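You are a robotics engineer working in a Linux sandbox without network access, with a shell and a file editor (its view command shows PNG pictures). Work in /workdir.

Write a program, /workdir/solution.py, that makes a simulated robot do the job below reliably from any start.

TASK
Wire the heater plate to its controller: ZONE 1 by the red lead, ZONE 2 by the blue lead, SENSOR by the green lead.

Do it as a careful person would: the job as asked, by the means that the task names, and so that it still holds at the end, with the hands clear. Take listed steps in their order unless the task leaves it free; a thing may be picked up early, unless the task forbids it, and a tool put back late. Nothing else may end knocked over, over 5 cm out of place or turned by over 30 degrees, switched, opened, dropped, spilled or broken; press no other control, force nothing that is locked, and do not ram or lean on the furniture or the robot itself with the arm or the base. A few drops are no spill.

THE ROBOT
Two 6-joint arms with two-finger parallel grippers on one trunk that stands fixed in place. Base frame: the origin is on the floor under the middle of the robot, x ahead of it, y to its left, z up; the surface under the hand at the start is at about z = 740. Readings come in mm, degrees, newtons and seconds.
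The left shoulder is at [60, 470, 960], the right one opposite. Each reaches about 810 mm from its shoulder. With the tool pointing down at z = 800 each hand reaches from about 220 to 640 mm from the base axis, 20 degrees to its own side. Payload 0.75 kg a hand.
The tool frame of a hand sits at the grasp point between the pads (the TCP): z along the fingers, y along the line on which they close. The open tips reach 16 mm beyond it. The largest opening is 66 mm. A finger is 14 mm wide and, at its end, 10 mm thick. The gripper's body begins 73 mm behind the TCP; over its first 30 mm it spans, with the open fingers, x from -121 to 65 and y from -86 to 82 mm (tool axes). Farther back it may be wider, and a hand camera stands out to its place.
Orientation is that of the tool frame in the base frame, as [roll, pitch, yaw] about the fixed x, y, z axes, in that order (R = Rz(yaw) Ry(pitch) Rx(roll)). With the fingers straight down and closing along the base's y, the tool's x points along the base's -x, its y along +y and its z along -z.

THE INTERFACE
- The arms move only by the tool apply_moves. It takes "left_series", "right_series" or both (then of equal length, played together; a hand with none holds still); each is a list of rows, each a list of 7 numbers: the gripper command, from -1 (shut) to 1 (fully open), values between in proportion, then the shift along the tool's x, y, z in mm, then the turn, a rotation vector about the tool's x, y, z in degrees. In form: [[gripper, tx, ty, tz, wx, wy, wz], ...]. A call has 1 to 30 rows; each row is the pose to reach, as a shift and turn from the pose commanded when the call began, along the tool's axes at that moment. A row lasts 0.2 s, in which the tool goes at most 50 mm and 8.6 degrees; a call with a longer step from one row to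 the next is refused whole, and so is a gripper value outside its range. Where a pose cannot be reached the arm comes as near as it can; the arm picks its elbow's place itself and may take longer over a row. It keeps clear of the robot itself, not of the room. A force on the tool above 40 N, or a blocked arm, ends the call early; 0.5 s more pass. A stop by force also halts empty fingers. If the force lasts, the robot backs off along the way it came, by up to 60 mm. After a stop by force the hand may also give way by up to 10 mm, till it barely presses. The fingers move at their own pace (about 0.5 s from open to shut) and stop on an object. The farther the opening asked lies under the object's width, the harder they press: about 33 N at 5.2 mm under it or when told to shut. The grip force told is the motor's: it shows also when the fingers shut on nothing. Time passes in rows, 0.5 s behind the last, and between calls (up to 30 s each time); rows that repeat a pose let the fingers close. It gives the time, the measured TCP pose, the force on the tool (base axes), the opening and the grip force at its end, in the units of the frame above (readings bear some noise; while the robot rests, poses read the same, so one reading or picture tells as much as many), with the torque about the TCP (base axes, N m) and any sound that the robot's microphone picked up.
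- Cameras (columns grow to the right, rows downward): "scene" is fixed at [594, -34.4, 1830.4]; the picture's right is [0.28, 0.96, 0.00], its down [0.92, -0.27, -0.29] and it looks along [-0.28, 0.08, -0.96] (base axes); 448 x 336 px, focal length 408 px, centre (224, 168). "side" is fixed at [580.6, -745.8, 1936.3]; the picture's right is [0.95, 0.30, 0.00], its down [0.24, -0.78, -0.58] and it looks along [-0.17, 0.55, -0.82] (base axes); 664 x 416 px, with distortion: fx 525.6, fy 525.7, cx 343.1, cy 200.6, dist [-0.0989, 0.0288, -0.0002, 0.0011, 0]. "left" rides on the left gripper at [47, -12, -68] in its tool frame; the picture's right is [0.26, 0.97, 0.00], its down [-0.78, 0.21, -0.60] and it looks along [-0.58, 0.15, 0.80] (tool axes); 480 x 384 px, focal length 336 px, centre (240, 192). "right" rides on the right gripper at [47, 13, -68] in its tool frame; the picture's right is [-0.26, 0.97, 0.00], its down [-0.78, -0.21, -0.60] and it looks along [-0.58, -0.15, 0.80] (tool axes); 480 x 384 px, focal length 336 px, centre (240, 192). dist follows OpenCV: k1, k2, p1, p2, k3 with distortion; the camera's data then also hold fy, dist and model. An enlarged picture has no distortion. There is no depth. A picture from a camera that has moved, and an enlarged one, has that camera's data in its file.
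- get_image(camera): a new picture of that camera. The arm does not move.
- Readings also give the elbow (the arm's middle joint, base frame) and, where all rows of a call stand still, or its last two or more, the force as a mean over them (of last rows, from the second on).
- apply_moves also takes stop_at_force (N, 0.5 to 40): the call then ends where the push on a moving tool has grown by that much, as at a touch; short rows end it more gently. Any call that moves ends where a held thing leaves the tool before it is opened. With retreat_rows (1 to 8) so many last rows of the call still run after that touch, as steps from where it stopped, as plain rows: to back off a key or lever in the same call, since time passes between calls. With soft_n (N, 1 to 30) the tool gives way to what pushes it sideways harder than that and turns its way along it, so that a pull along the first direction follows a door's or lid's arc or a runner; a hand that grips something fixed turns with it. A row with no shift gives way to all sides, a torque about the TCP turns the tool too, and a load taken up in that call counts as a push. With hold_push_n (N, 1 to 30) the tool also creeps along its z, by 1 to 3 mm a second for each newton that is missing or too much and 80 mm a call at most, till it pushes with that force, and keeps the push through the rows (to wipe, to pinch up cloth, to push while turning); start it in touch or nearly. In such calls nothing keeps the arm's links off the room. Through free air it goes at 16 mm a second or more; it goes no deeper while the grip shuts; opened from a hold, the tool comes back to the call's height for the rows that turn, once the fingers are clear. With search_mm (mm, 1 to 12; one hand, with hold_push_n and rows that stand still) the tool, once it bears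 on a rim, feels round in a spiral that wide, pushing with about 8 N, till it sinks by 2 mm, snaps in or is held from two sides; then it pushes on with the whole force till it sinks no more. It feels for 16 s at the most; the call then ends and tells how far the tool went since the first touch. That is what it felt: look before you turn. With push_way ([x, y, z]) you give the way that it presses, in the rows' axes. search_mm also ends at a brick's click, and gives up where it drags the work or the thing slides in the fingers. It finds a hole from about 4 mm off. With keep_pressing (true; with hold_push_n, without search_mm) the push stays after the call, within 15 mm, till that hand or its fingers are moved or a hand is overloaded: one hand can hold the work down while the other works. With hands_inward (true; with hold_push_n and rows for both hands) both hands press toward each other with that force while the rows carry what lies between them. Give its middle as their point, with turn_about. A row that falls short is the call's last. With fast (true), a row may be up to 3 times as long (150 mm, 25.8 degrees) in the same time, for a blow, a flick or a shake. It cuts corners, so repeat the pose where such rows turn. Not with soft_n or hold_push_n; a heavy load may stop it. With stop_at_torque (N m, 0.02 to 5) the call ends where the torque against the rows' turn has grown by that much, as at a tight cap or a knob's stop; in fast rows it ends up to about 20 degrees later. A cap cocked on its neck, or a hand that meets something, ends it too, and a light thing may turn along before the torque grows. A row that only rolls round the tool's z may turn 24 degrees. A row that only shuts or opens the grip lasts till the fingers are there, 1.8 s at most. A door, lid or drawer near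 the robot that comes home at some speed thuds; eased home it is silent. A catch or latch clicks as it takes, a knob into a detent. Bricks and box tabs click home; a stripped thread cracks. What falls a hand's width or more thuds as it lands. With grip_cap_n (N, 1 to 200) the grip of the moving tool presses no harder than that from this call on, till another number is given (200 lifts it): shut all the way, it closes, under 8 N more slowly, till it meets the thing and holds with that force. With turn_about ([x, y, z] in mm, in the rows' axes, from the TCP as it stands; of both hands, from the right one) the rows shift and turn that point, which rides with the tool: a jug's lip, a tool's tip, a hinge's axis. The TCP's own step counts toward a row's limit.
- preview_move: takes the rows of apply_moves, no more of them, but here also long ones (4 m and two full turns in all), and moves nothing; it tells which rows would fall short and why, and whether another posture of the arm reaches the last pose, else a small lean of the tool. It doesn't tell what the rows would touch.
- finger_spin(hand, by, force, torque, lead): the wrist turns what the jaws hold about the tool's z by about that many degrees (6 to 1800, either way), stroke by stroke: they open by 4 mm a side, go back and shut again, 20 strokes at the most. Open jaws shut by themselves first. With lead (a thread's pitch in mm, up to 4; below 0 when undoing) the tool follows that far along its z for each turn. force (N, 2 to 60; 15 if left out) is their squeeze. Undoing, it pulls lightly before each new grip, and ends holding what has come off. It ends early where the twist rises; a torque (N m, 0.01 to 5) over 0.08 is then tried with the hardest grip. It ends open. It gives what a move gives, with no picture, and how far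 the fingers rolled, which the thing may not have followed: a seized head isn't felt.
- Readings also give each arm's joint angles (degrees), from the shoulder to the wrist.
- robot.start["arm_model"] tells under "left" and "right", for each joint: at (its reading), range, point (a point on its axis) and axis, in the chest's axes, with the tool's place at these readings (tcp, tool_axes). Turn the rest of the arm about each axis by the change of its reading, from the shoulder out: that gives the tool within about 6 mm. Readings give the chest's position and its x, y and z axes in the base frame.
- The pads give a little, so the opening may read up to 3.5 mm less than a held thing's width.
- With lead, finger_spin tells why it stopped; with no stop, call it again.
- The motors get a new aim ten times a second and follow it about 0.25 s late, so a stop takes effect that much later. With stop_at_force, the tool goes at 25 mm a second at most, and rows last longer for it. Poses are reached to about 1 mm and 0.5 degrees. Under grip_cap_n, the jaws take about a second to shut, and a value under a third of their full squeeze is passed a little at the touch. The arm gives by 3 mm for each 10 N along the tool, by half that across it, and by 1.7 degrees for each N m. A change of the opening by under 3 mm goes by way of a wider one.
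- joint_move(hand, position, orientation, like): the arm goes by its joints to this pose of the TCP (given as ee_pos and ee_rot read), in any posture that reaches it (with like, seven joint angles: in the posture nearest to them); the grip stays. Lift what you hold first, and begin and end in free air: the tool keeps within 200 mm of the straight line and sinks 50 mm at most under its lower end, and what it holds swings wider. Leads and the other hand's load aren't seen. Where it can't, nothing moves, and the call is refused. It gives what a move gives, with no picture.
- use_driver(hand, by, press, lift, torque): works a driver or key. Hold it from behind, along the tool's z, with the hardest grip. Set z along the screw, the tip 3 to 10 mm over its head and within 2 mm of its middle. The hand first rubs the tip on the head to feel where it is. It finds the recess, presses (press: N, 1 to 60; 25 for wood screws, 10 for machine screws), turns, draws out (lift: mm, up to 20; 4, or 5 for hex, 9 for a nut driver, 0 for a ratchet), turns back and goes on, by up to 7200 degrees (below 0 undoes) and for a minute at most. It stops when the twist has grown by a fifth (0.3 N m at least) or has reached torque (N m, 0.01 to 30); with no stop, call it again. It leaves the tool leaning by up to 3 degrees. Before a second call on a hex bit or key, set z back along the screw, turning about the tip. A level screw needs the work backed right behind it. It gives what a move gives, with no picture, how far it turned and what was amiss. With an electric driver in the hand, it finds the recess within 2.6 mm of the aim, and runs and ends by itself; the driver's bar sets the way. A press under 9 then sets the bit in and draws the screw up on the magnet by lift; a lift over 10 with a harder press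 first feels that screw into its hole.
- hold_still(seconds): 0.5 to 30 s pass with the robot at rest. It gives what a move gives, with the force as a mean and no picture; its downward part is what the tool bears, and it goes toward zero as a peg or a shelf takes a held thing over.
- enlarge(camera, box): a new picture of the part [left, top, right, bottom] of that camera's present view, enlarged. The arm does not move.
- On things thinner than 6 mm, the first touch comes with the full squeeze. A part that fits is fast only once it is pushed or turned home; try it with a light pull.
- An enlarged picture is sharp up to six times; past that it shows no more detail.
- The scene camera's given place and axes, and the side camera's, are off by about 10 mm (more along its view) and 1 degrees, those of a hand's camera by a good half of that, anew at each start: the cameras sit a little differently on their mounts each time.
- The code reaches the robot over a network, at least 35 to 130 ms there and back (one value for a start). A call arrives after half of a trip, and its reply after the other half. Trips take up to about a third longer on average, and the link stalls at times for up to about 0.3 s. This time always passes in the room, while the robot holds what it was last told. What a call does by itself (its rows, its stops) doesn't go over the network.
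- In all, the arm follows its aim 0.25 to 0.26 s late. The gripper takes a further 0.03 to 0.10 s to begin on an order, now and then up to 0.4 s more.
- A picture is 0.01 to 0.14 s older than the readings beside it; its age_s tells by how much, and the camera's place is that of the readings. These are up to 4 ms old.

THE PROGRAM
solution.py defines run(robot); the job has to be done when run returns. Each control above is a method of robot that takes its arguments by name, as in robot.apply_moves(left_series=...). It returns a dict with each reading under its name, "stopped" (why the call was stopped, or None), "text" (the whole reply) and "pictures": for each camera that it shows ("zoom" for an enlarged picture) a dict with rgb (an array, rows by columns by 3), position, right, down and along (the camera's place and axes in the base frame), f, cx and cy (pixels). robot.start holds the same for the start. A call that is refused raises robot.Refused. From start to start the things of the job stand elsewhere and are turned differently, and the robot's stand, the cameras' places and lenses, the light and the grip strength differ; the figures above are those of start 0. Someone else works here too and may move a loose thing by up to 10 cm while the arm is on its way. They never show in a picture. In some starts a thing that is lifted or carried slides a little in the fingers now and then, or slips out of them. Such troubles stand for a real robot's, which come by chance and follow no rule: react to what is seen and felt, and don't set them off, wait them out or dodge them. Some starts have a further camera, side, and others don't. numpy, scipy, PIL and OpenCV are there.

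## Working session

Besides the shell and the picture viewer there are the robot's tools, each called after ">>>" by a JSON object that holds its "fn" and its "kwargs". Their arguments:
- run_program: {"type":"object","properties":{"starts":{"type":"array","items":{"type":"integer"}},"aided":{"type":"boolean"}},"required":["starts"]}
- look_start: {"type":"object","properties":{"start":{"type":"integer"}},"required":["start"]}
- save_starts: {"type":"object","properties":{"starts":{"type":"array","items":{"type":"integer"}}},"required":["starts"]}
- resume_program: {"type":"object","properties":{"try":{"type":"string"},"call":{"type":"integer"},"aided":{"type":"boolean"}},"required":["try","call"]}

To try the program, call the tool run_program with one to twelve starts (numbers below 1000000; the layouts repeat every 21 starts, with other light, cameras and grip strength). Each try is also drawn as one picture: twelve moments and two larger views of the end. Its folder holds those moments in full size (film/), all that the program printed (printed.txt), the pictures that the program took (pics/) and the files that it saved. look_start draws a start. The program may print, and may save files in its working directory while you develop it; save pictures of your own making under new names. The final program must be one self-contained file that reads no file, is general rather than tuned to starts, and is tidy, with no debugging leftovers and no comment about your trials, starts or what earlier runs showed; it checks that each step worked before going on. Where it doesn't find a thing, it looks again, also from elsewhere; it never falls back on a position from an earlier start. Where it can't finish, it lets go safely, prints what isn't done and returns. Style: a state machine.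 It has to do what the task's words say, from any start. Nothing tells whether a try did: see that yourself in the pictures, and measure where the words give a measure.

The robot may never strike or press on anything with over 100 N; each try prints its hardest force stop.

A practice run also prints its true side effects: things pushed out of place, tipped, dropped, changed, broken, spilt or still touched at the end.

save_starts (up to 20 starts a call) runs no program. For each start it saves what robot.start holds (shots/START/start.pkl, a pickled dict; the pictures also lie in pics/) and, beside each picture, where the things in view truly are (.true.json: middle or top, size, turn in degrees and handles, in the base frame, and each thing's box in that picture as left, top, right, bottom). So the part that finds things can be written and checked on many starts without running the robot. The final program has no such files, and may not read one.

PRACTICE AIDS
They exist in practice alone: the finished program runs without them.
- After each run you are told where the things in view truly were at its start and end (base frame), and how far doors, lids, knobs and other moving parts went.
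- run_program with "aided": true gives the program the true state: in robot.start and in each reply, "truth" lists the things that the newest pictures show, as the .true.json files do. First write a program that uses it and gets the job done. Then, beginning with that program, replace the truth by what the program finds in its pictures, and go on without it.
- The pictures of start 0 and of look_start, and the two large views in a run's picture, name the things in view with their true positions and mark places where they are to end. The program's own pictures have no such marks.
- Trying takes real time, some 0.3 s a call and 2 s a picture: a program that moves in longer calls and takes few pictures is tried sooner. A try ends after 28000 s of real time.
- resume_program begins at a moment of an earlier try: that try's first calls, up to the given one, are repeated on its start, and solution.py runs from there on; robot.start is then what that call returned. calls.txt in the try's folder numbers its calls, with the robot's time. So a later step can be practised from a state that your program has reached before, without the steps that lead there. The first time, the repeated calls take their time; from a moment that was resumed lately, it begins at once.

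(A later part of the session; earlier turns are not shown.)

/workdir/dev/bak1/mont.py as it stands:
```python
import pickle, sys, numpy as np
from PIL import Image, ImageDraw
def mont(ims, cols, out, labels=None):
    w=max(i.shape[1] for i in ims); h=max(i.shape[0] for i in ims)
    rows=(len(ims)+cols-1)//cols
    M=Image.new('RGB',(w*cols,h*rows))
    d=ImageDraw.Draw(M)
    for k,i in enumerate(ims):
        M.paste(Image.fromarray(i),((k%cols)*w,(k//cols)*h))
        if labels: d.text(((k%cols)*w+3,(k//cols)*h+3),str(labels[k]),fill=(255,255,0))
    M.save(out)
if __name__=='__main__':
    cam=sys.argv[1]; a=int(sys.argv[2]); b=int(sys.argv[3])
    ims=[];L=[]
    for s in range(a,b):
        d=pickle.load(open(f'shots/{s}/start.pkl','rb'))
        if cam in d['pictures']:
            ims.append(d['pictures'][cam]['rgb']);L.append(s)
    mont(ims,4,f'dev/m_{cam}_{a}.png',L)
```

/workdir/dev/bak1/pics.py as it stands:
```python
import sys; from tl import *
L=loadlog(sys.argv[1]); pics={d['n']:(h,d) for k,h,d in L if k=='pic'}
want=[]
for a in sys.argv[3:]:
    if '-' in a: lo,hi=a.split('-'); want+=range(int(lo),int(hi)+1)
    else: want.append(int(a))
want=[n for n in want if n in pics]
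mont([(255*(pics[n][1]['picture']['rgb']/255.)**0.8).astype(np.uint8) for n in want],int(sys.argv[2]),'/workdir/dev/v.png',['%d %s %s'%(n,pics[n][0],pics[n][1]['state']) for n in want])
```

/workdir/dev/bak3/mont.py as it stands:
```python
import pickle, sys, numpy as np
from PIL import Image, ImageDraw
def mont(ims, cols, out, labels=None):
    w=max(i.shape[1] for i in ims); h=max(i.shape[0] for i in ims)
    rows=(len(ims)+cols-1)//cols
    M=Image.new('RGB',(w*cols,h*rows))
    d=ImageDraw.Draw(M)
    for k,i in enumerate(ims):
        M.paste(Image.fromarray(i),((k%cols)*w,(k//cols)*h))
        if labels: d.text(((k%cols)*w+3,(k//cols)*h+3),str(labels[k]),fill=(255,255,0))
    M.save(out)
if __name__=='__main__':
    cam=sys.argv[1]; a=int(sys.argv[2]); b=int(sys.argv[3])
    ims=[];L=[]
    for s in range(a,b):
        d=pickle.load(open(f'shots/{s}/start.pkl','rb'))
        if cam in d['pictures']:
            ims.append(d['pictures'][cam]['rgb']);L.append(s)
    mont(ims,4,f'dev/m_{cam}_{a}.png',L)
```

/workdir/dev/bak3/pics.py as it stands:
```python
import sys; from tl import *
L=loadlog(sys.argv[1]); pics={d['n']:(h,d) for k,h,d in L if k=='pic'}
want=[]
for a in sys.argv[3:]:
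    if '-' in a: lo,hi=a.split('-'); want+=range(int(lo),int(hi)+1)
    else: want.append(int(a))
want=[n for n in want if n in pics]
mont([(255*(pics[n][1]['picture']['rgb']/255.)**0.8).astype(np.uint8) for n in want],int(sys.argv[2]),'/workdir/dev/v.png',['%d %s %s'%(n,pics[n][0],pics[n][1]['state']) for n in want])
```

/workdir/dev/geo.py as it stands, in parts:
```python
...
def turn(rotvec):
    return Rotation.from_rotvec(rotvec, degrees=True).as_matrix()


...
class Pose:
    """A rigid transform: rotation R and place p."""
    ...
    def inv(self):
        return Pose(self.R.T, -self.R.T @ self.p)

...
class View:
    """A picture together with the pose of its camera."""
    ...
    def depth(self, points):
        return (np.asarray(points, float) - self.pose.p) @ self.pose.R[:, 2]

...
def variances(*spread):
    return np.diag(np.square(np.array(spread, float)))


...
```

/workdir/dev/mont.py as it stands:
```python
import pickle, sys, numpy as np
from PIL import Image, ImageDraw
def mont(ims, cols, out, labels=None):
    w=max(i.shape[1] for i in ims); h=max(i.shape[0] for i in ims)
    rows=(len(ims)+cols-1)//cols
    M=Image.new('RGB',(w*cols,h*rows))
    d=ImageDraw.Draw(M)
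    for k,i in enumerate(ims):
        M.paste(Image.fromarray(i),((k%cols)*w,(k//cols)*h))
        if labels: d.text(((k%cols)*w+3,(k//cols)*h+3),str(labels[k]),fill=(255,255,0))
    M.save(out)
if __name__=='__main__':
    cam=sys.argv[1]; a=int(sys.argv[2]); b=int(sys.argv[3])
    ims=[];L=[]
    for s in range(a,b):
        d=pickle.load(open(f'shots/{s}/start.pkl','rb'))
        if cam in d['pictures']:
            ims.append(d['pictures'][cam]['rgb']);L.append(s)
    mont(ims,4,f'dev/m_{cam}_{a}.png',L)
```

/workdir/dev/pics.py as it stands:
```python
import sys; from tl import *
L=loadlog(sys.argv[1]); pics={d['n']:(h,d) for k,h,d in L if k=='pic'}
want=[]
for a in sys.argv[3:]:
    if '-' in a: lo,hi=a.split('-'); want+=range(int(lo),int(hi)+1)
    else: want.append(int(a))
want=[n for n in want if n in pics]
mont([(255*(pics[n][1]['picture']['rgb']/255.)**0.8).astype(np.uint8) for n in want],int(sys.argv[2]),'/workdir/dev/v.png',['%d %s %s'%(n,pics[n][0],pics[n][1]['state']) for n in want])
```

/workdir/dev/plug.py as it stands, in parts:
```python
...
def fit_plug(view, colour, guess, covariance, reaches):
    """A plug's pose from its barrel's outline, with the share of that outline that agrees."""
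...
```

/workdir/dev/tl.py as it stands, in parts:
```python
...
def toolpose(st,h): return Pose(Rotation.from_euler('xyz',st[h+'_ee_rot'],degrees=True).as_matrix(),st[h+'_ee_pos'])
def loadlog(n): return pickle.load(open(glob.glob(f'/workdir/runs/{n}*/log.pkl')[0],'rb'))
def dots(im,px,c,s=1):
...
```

View /workdir/dev/v.png

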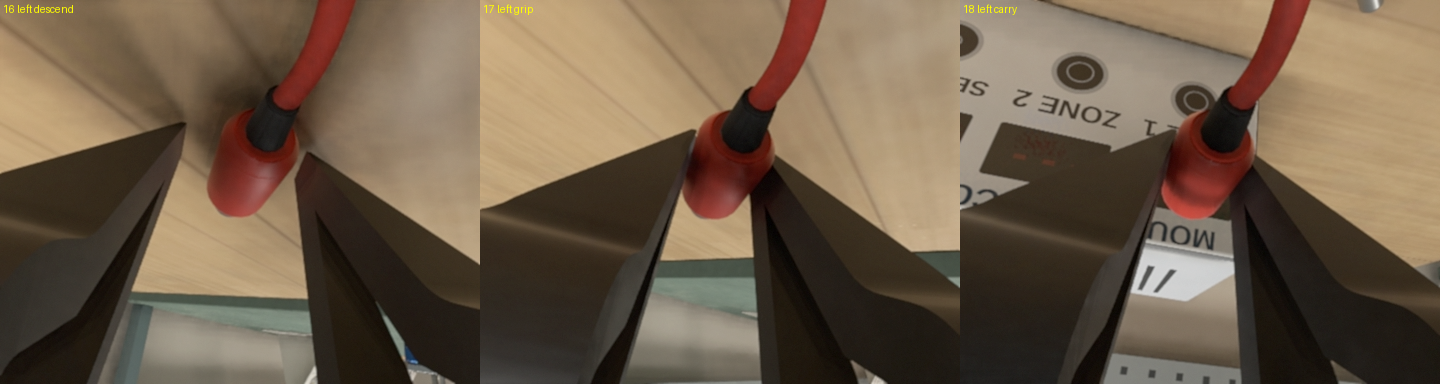

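```bash
cd /workdir/dev; sed -i "s#glob.glob(f'/workdir/runs/{n}\*/log.pkl')\[0\]#sorted(glob.glob(f'/workdir/runs/{n}*/log.pkl'),key=len)[0]#" tl.py; python3 pics.py 023_start2 3 16-18; python3 - <<'E'
from tl import *
L=loadlog('023_start2')
for k,h,d in L:
    if k=='move' and 88<d['t']<102: print(h,d['state'],d['t'],d['q'],d['ee'],d['F'])
    if k=='pic' and d['n'] in (17,18): print([(t['name'],t['centre']) for t in d['truth']])
E
```

```text
right descend 89.0 [ 29.7  35.7  97.5 -21.8  46.3  95.6] [478.4, -291.9, 771.2] [-8.4, -4.5, 4.1]
right descend 90.6 [ 29.4  37.6  97.2 -21.5  44.5  95.6] [479.1, -293.3, 757.3] [-3.5, -2.3, 3.7]
right grip 93.2 [ 29.4  32.1  96.9 -19.4  50.2  92.5] [478.8, -292.7, 801.0] [-0.1, -0.2, -7.2]
[('red lead', [429.0, -22.0, 755.0]), ('red plug', [453.0, 254.0, 749.0]), ('red plug', [478.0, -289.0, 794.0]), ('blue lead', [337.0, 50.0, 744.0]), ('blue plug', [377.0, 323.0, 749.0]), ('blue plug', [377.0, -223.0, 749.0]), ('green lead', [248.0, 80.0, 744.0]), ('green plug', [285.0, 353.0, 749.0]), ('green plug', [290.0, -192.0, 749.0]), ('heater plate', [583.0, -44.0, 781.0]), ('heat controller', [634.0, 228.0, 805.0])]
right carry 97.0 [45.6 24.1 94.4 -7.  46.9 51.8] [416.1, -130.9, 873.7] [-8.3, -7.9, 2.4]
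[('red lead', [350.0, 58.0, 759.0]), ('red plug', [472.0, 266.0, 749.0]), ('red plug', [416.0, -127.0, 862.0]), ('blue lead', [337.0, 50.0, 744.0]), ('blue plug', [377.0, 323.0, 749.0]), ('blue plug', [377.0, -223.0, 749.0]), ('green lead', [248.0, 80.0, 744.0]), ('green plug', [285.0, 353.0, 749.0]), ('green plug', [290.0, -192.0, 749.0]), ('heater plate', [583.0, -44.0, 781.0]), ('heat controller', [634.0, 228.0, 805.0])]
right recover 97.9 [45.6 24.1 94.4 -7.1 46.9 51.7] [416.4, -130.9, 873.8] [0.2, 0.5, -1.6]
right recover 100.7 [47.1 16.7 92.2 -7.2 56.6 52.1] [400.4, -133.7, 940.1] [0.9, 1.8, -6.5]
```

View /workdir/dev/v.png

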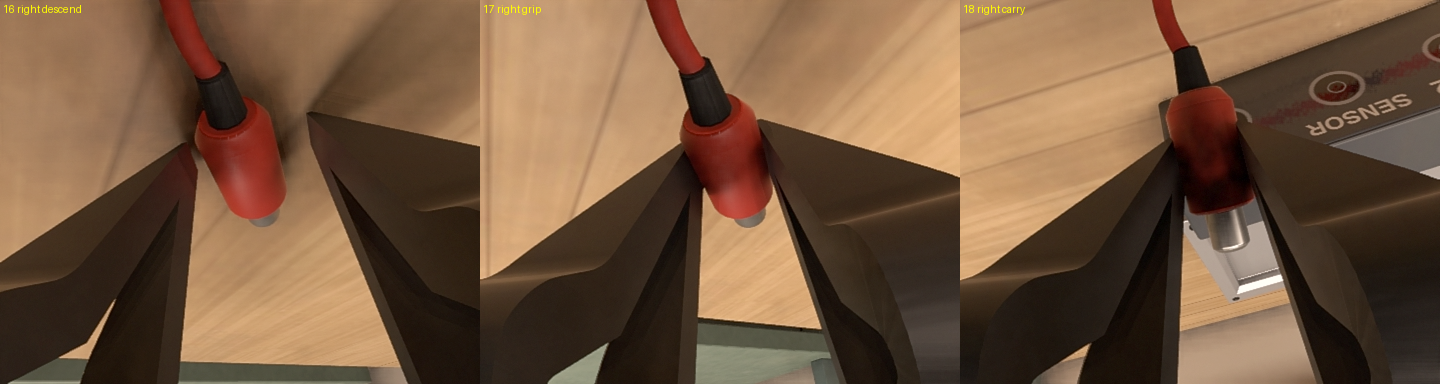

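```bash
cd /workdir/dev; cat ../runs/01[89]*/log.txt ../runs/02*/log.txt | grep " held " | grep -v heard | sed -E 's/.*held (True|False) ([0-9.]+) .* q([0-9.]+).*/\1 \2 \3/' | awk '$2>15 && $2<20 {printf "%s %.1f\n",$1,$3}' | sort | uniq -c; grep -H " held " ../runs/01[89]*/log.txt ../runs/02*/log.txt | grep -E "q0\.[0-4]" | grep -v " 0.0 \[" | sed -E 's/ +/ /g' | cut -c9-170 | head -40
```

```text
      3 False 0.0
      1 False 0.2
      1 False 0.3
      1 True 0.3
     12 True 0.4
     93 True 0.5
    375 True 0.6
    889 True 0.7
    380 True 0.8
      3 True 0.9
018_start11/log.txt: #74 held True 16.5 [-3.3 1.1 -0.2] [0. 0.3 0.5] q0.49 T[421. 350. 794.] y23 t-1
018_start14/log.txt: #57 held True 17.3 [ 0.7 1.1 -0.9] [0. 0.3 0.1] q0.44 T[ 372. -149. 777.] y-55 t-2
018_start19/log.txt: #84 held True 16.3 [-0.2 0. 0.2] [-0. 1.5 -0.3] q0.47 T[322. 322. 794.] y24 t-1
018_start19/log.txt: #122 held True 16.5 [-4.2 -0.7 -1.8] [ -0.1 -12. 1. ] q0.42 T[279. 348. 790.] y35 t16
018_start4/log.txt: #24 held True 16.5 [-2.7 0.2 3. ] [-0. 4.9 -0. ] q0.46 T[398. 185. 792.] y58 t-3
018_start4/log.txt: #98 held True 16.4 [ 1.7 0.3 -1.8] [0. 0.5 0.6] q0.43 T[444. 172. 842.] y12 t3
018_start4/log.txt: #99 held True 16.4 [ 0.8 0.3 -1.7] [0. 0.1 0.6] q0.45 T[462. 172. 789.] y10 t4
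018_start4/log.txt: #126 held False 17.8 [-0.2 0. 0.3] [ 0.2 -0.2 0. ] q0.01 T[ 309. -289. 749.] y-31 t0
018_start8/log.txt: #15 held False 16.4 [ 3.1 0.5 -2.5] [0. 0.6 0.5] q0.16 T[478. 141. 859.] y2 t37
018_start8/log.txt: #73 held True 17.1 [-1. 0.5 0.2] [ 0. -0.5 -0.1] q0.44 T[370. 314. 791.] y49 t0
019_start21/log.txt: #65 held True 17.5 [-1.4 0.2 0.4] [0. 4.3 1.2] q0.48 T[467. 175. 786.] y13 t0
019_start24/log.txt: #11 held True 17.3 [ 2.4 0.3 -1.5] [-0. 2.9 -0.9] q0.45 T[460. 283. 795.] y40 t-1
019_start24/log.txt: #52 held True 17.7 [-3.8 -0.1 -1.4] [0. 1.1 0.9] q0.48 T[494. -23. 782.] y13 t1
019_start24/log.txt: #53 held True 17.7 [-4.3 0. -1.2] [0. 1.4 0.7] q0.47 T[508. -17. 784.] y14 t0
020_start22/log.txt: #101 held True 17.5 [0. 1. 0.2] [-0. 0.7 -0.2] q0.43 T[469. 312. 795.] y42 t0
021_start17/log.txt: #160 held False 17.5 [-1.1 0. 1.5] [0.1 0.3 0.1] q0.01 T[372. 353. 749.] y50 t2
022_start26/log.txt: #113 held True 16.7 [ 2.2 0.5 -1.6] [-0. 2.9 -1.2] q0.44 T[361. 201. 788.] y64 t1
022_start29/log.txt: #56 held True 17.5 [ 1.3 0.4 -0.4] [ 0. -0.2 -1.3] q0.48 T[383. 345. 793.] y51 t0
022_start30/log.txt: #53 held True 16.6 [-4.6 -0.3 -5.3] [ 0. -1. -0.2] q0.34 T[ 327. -207. 788.] y-27 t21
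022_start30/log.txt: #60 held False 18.5 [-2.1 0. -0.7] [-0.4 0.3 -0.2] q0.00 T[ 373. -195. 749.] y-9 t1
022_start31/log.txt: #68 held True 16.3 [-1.3 0.6 0.5] [0. 2.3 0.4] q0.37 T[378. 372. 794.] y37 t0
022_start33/log.txt: #58 held True 16.7 [-2.4 0.3 -2.3] [0. 3.6 0.3] q0.43 T[573. 73. 847.] y-10 t-1
022_start33/log.txt: #59 held True 16.7 [-2.9 0.3 -2. ] [0. 3.7 0.8] q0.45 T[585. 38. 781.] y-10 t2
022_start33/log.txt: #60 held True 16.7 [-2.3 0.4 -2.2] [0. 3.5 0.7] q0.48 T[601. 40. 785.] y-11 t2
022_start33/log.txt: #61 held True 16.7 [-2.6 0.4 -2.1] [0. 3.5 0.9] q0.47 T[600. 37. 785.] y-10 t2
022_start33/log.txt: #68 held True 16.5 [-1.5 -0. 1.1] [-0. 1. -0.5] q0.44 T[487. 398. 797.] y19 t1
022_start33/log.txt: #69 held True 16.5 [-1.4 -0. 1.4] [-0. 0.5 -0.4] q0.43 T[504. 269. 840.] y18 t0
023_start12/log.txt: #17 held True 18.3 [ 1.5 -1.2 -0.4] [ 0.2 -5.6 -3.5] q0.42 T[ 547. -129. 788.] y-20 t25
023_start14/log.txt: #54 held True 17.4 [ 0.9 1. -1.4] [-0. 0.4 -0.2] q0.45 T[ 365. -134. 791.] y-55 t-1
023_start14/log.txt: #57 held True 17.8 [-3.1 0.2 -0.2] [-0. 1. -0.] q0.48 T[587. 71. 786.] y-18 t0
023_start14/log.txt: #58 held True 17.8 [-3.4 0. -0.1] [0. 0.9 0. ] q0.49 T[586. 71. 783.] y-18 t0
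023_start14/log.txt: #59 held True 17.8 [-3.4 0.1 -0.1] [-0. 0.9 -0. ] q0.49 T[588. 71. 784.] y-18 t0
023_start2/log.txt: #18 held False 16.6 [-1.3 0.1 1.3] [-0. -1. 1.2] q0.26 T[ 416. -127. 862.] y-14 t46
023_start35/log.txt: #58 held True 17.6 [-3.4 0.6 -1.2] [-0. 1.3 -0.1] q0.48 T[ 368. -161. 788.] y-52 t-1
023_start35/log.txt: #61 held True 17.6 [-4.3 0.3 -0.7] [0. 0.8 0. ] q0.49 T[585. 70. 784.] y-18 t0
023_start35/log.txt: #70 held True 16.3 [0.3 0.6 1. ] [ 0. -0.7 -1. ] q0.48 T[502. 285. 786.] y-16 t-1
023_start35/log.txt: #71 held True 16.3 [0.6 0.7 0.8] [-0. 0.1 -0.4] q0.39 T[515. 283. 785.] y-15 t-1
023_start35/log.txt: #72 held True 16.3 [0.3 0.7 1.1] [ 0. -1.3 -0.9] q0.48 T[515. 282. 786.] y-16 t0
```

```bash
cd /workdir/dev; cat > t36.py <<'E'
from tl import *
import re
def test(run,n,L=None):
    L=L or loadlog(run); a={d['n']:d for k,h,d in L if k=='pic'}[n]
    tool=Pose(*a['tool']); v=View(a['picture'],tool@Pose(*a['mount'])); held=Pose(*a['held']); c=a['colour']
    out=[]
    for pitch in (0,-22,22,-45,45):
        pivot=Pose(p=(0,0,9)); g=tool@pivot@Pose(turn([0,pitch,0]))@pivot.inv()@held
        reaches=np.maximum(np.array([6,4,2,1,0])*v.f/v.depth(g.p),2)
        p,q=fit_plug(v,c,g,variances(4,4,4,4,4,4),reaches)
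        out.append('%3d:q%.2f t%3.0f'%(pitch,q,np.degrees(np.arcsin(p.R[2,0]))))
    t=min([t for t in a['truth'] if t['name']==c+' plug'],key=lambda t:np.linalg.norm(t['centre']-tool.p))
    print(run,n,'T%3d'%(t['tilt']-90),' | '.join(out))
for run,n in (('018_start19',122),('018_start8',15),('022_start30',53),('023_start12',17),('023_start2',18),('018_start14',57),('018_start4',98),('022_start31',68),('022_start33',58),('022_start33',69),('023_start35',71),('023_start35',70),('023_start14',54),('020_start22',101),('019_start24',53),('018_start4',126),('022_start30',60)):
    test(run,n)
E
python3 t36.py
```

```text
018_start19 122 T 16   0:q0.42 t 14 | -22:q0.21 t-19 |  22:q0.48 t 21 | -45:q0.17 t-42 |  45:q0.17 t 53
018_start8 15 T 37   0:q0.16 t  1 | -22:q0.52 t 27 |  22:q0.05 t-19 | -45:q0.59 t 40 |  45:q0.08 t-44
022_start30 53 T 21   0:q0.34 t  6 | -22:q0.62 t 24 |  22:q0.24 t-14 | -45:q0.42 t 51 |  45:q0.14 t-41
023_start12 17 T 25   0:q0.42 t  6 | -22:q0.74 t 24 |  22:q0.20 t-23 | -45:q0.43 t 45 |  45:q0.26 t-48
023_start2 18 T 46   0:q0.26 t  0 | -22:q0.47 t 26 |  22:q0.10 t-23 | -45:q0.60 t 46 |  45:q0.15 t-46
018_start14 57 T -2   0:q0.44 t -1 | -22:q0.22 t 20 |  22:q0.10 t-23 | -45:q0.16 t 42 |  45:q0.06 t-46
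018_start4 98 T  3   0:q0.43 t -1 | -22:q0.19 t 21 |  22:q0.23 t-23 | -45:q0.06 t 45 |  45:q0.14 t-45
022_start31 68 T  0   0:q0.37 t -1 | -22:q0.34 t 21 |  22:q0.23 t-19 | -45:q0.20 t 45 |  45:q0.15 t-46
022_start33 58 T -1   0:q0.43 t -3 | -22:q0.26 t 19 |  22:q0.16 t-21 | -45:q0.20 t 36 |  45:q0.29 t-43
022_start33 69 T  0   0:q0.43 t  1 | -22:q0.12 t 22 |  22:q0.11 t-22 | -45:q0.08 t 45 |  45:q0.10 t-45
023_start35 71 T -1   0:q0.39 t -1 | -22:q0.23 t 20 |  22:q0.35 t-12 | -45:q0.16 t 44 |  45:q0.18 t-47
023_start35 70 T -1   0:q0.48 t -0 | -22:q0.25 t 22 |  22:q0.38 t-10 | -45:q0.17 t 44 |  45:q0.14 t-47
023_start14 54 T -1   0:q0.45 t -0 | -22:q0.25 t 24 |  22:q0.16 t-22 | -45:q0.16 t 43 |  45:q0.06 t-45
020_start22 101 T  0   0:q0.43 t  2 | -22:q0.27 t 23 |  22:q0.30 t-14 | -45:q0.18 t 47 |  45:q0.16 t-43
019_start24 53 T  0   0:q0.47 t -0 | -22:q0.31 t 18 |  22:q0.34 t-12 | -45:q0.20 t 39 |  45:q0.19 t-36
018_start4 126 T  0   0:q0.01 t  1 | -22:q0.02 t 23 |  22:q0.01 t-20 | -45:q0.01 t 46 |  45:q0.00 t-44
022_start30 60 T  1   0:q0.00 t  0 | -22:q0.00 t 22 |  22:q0.00 t-22 | -45:q0.00 t 45 |  45:q0.00 t-45
```

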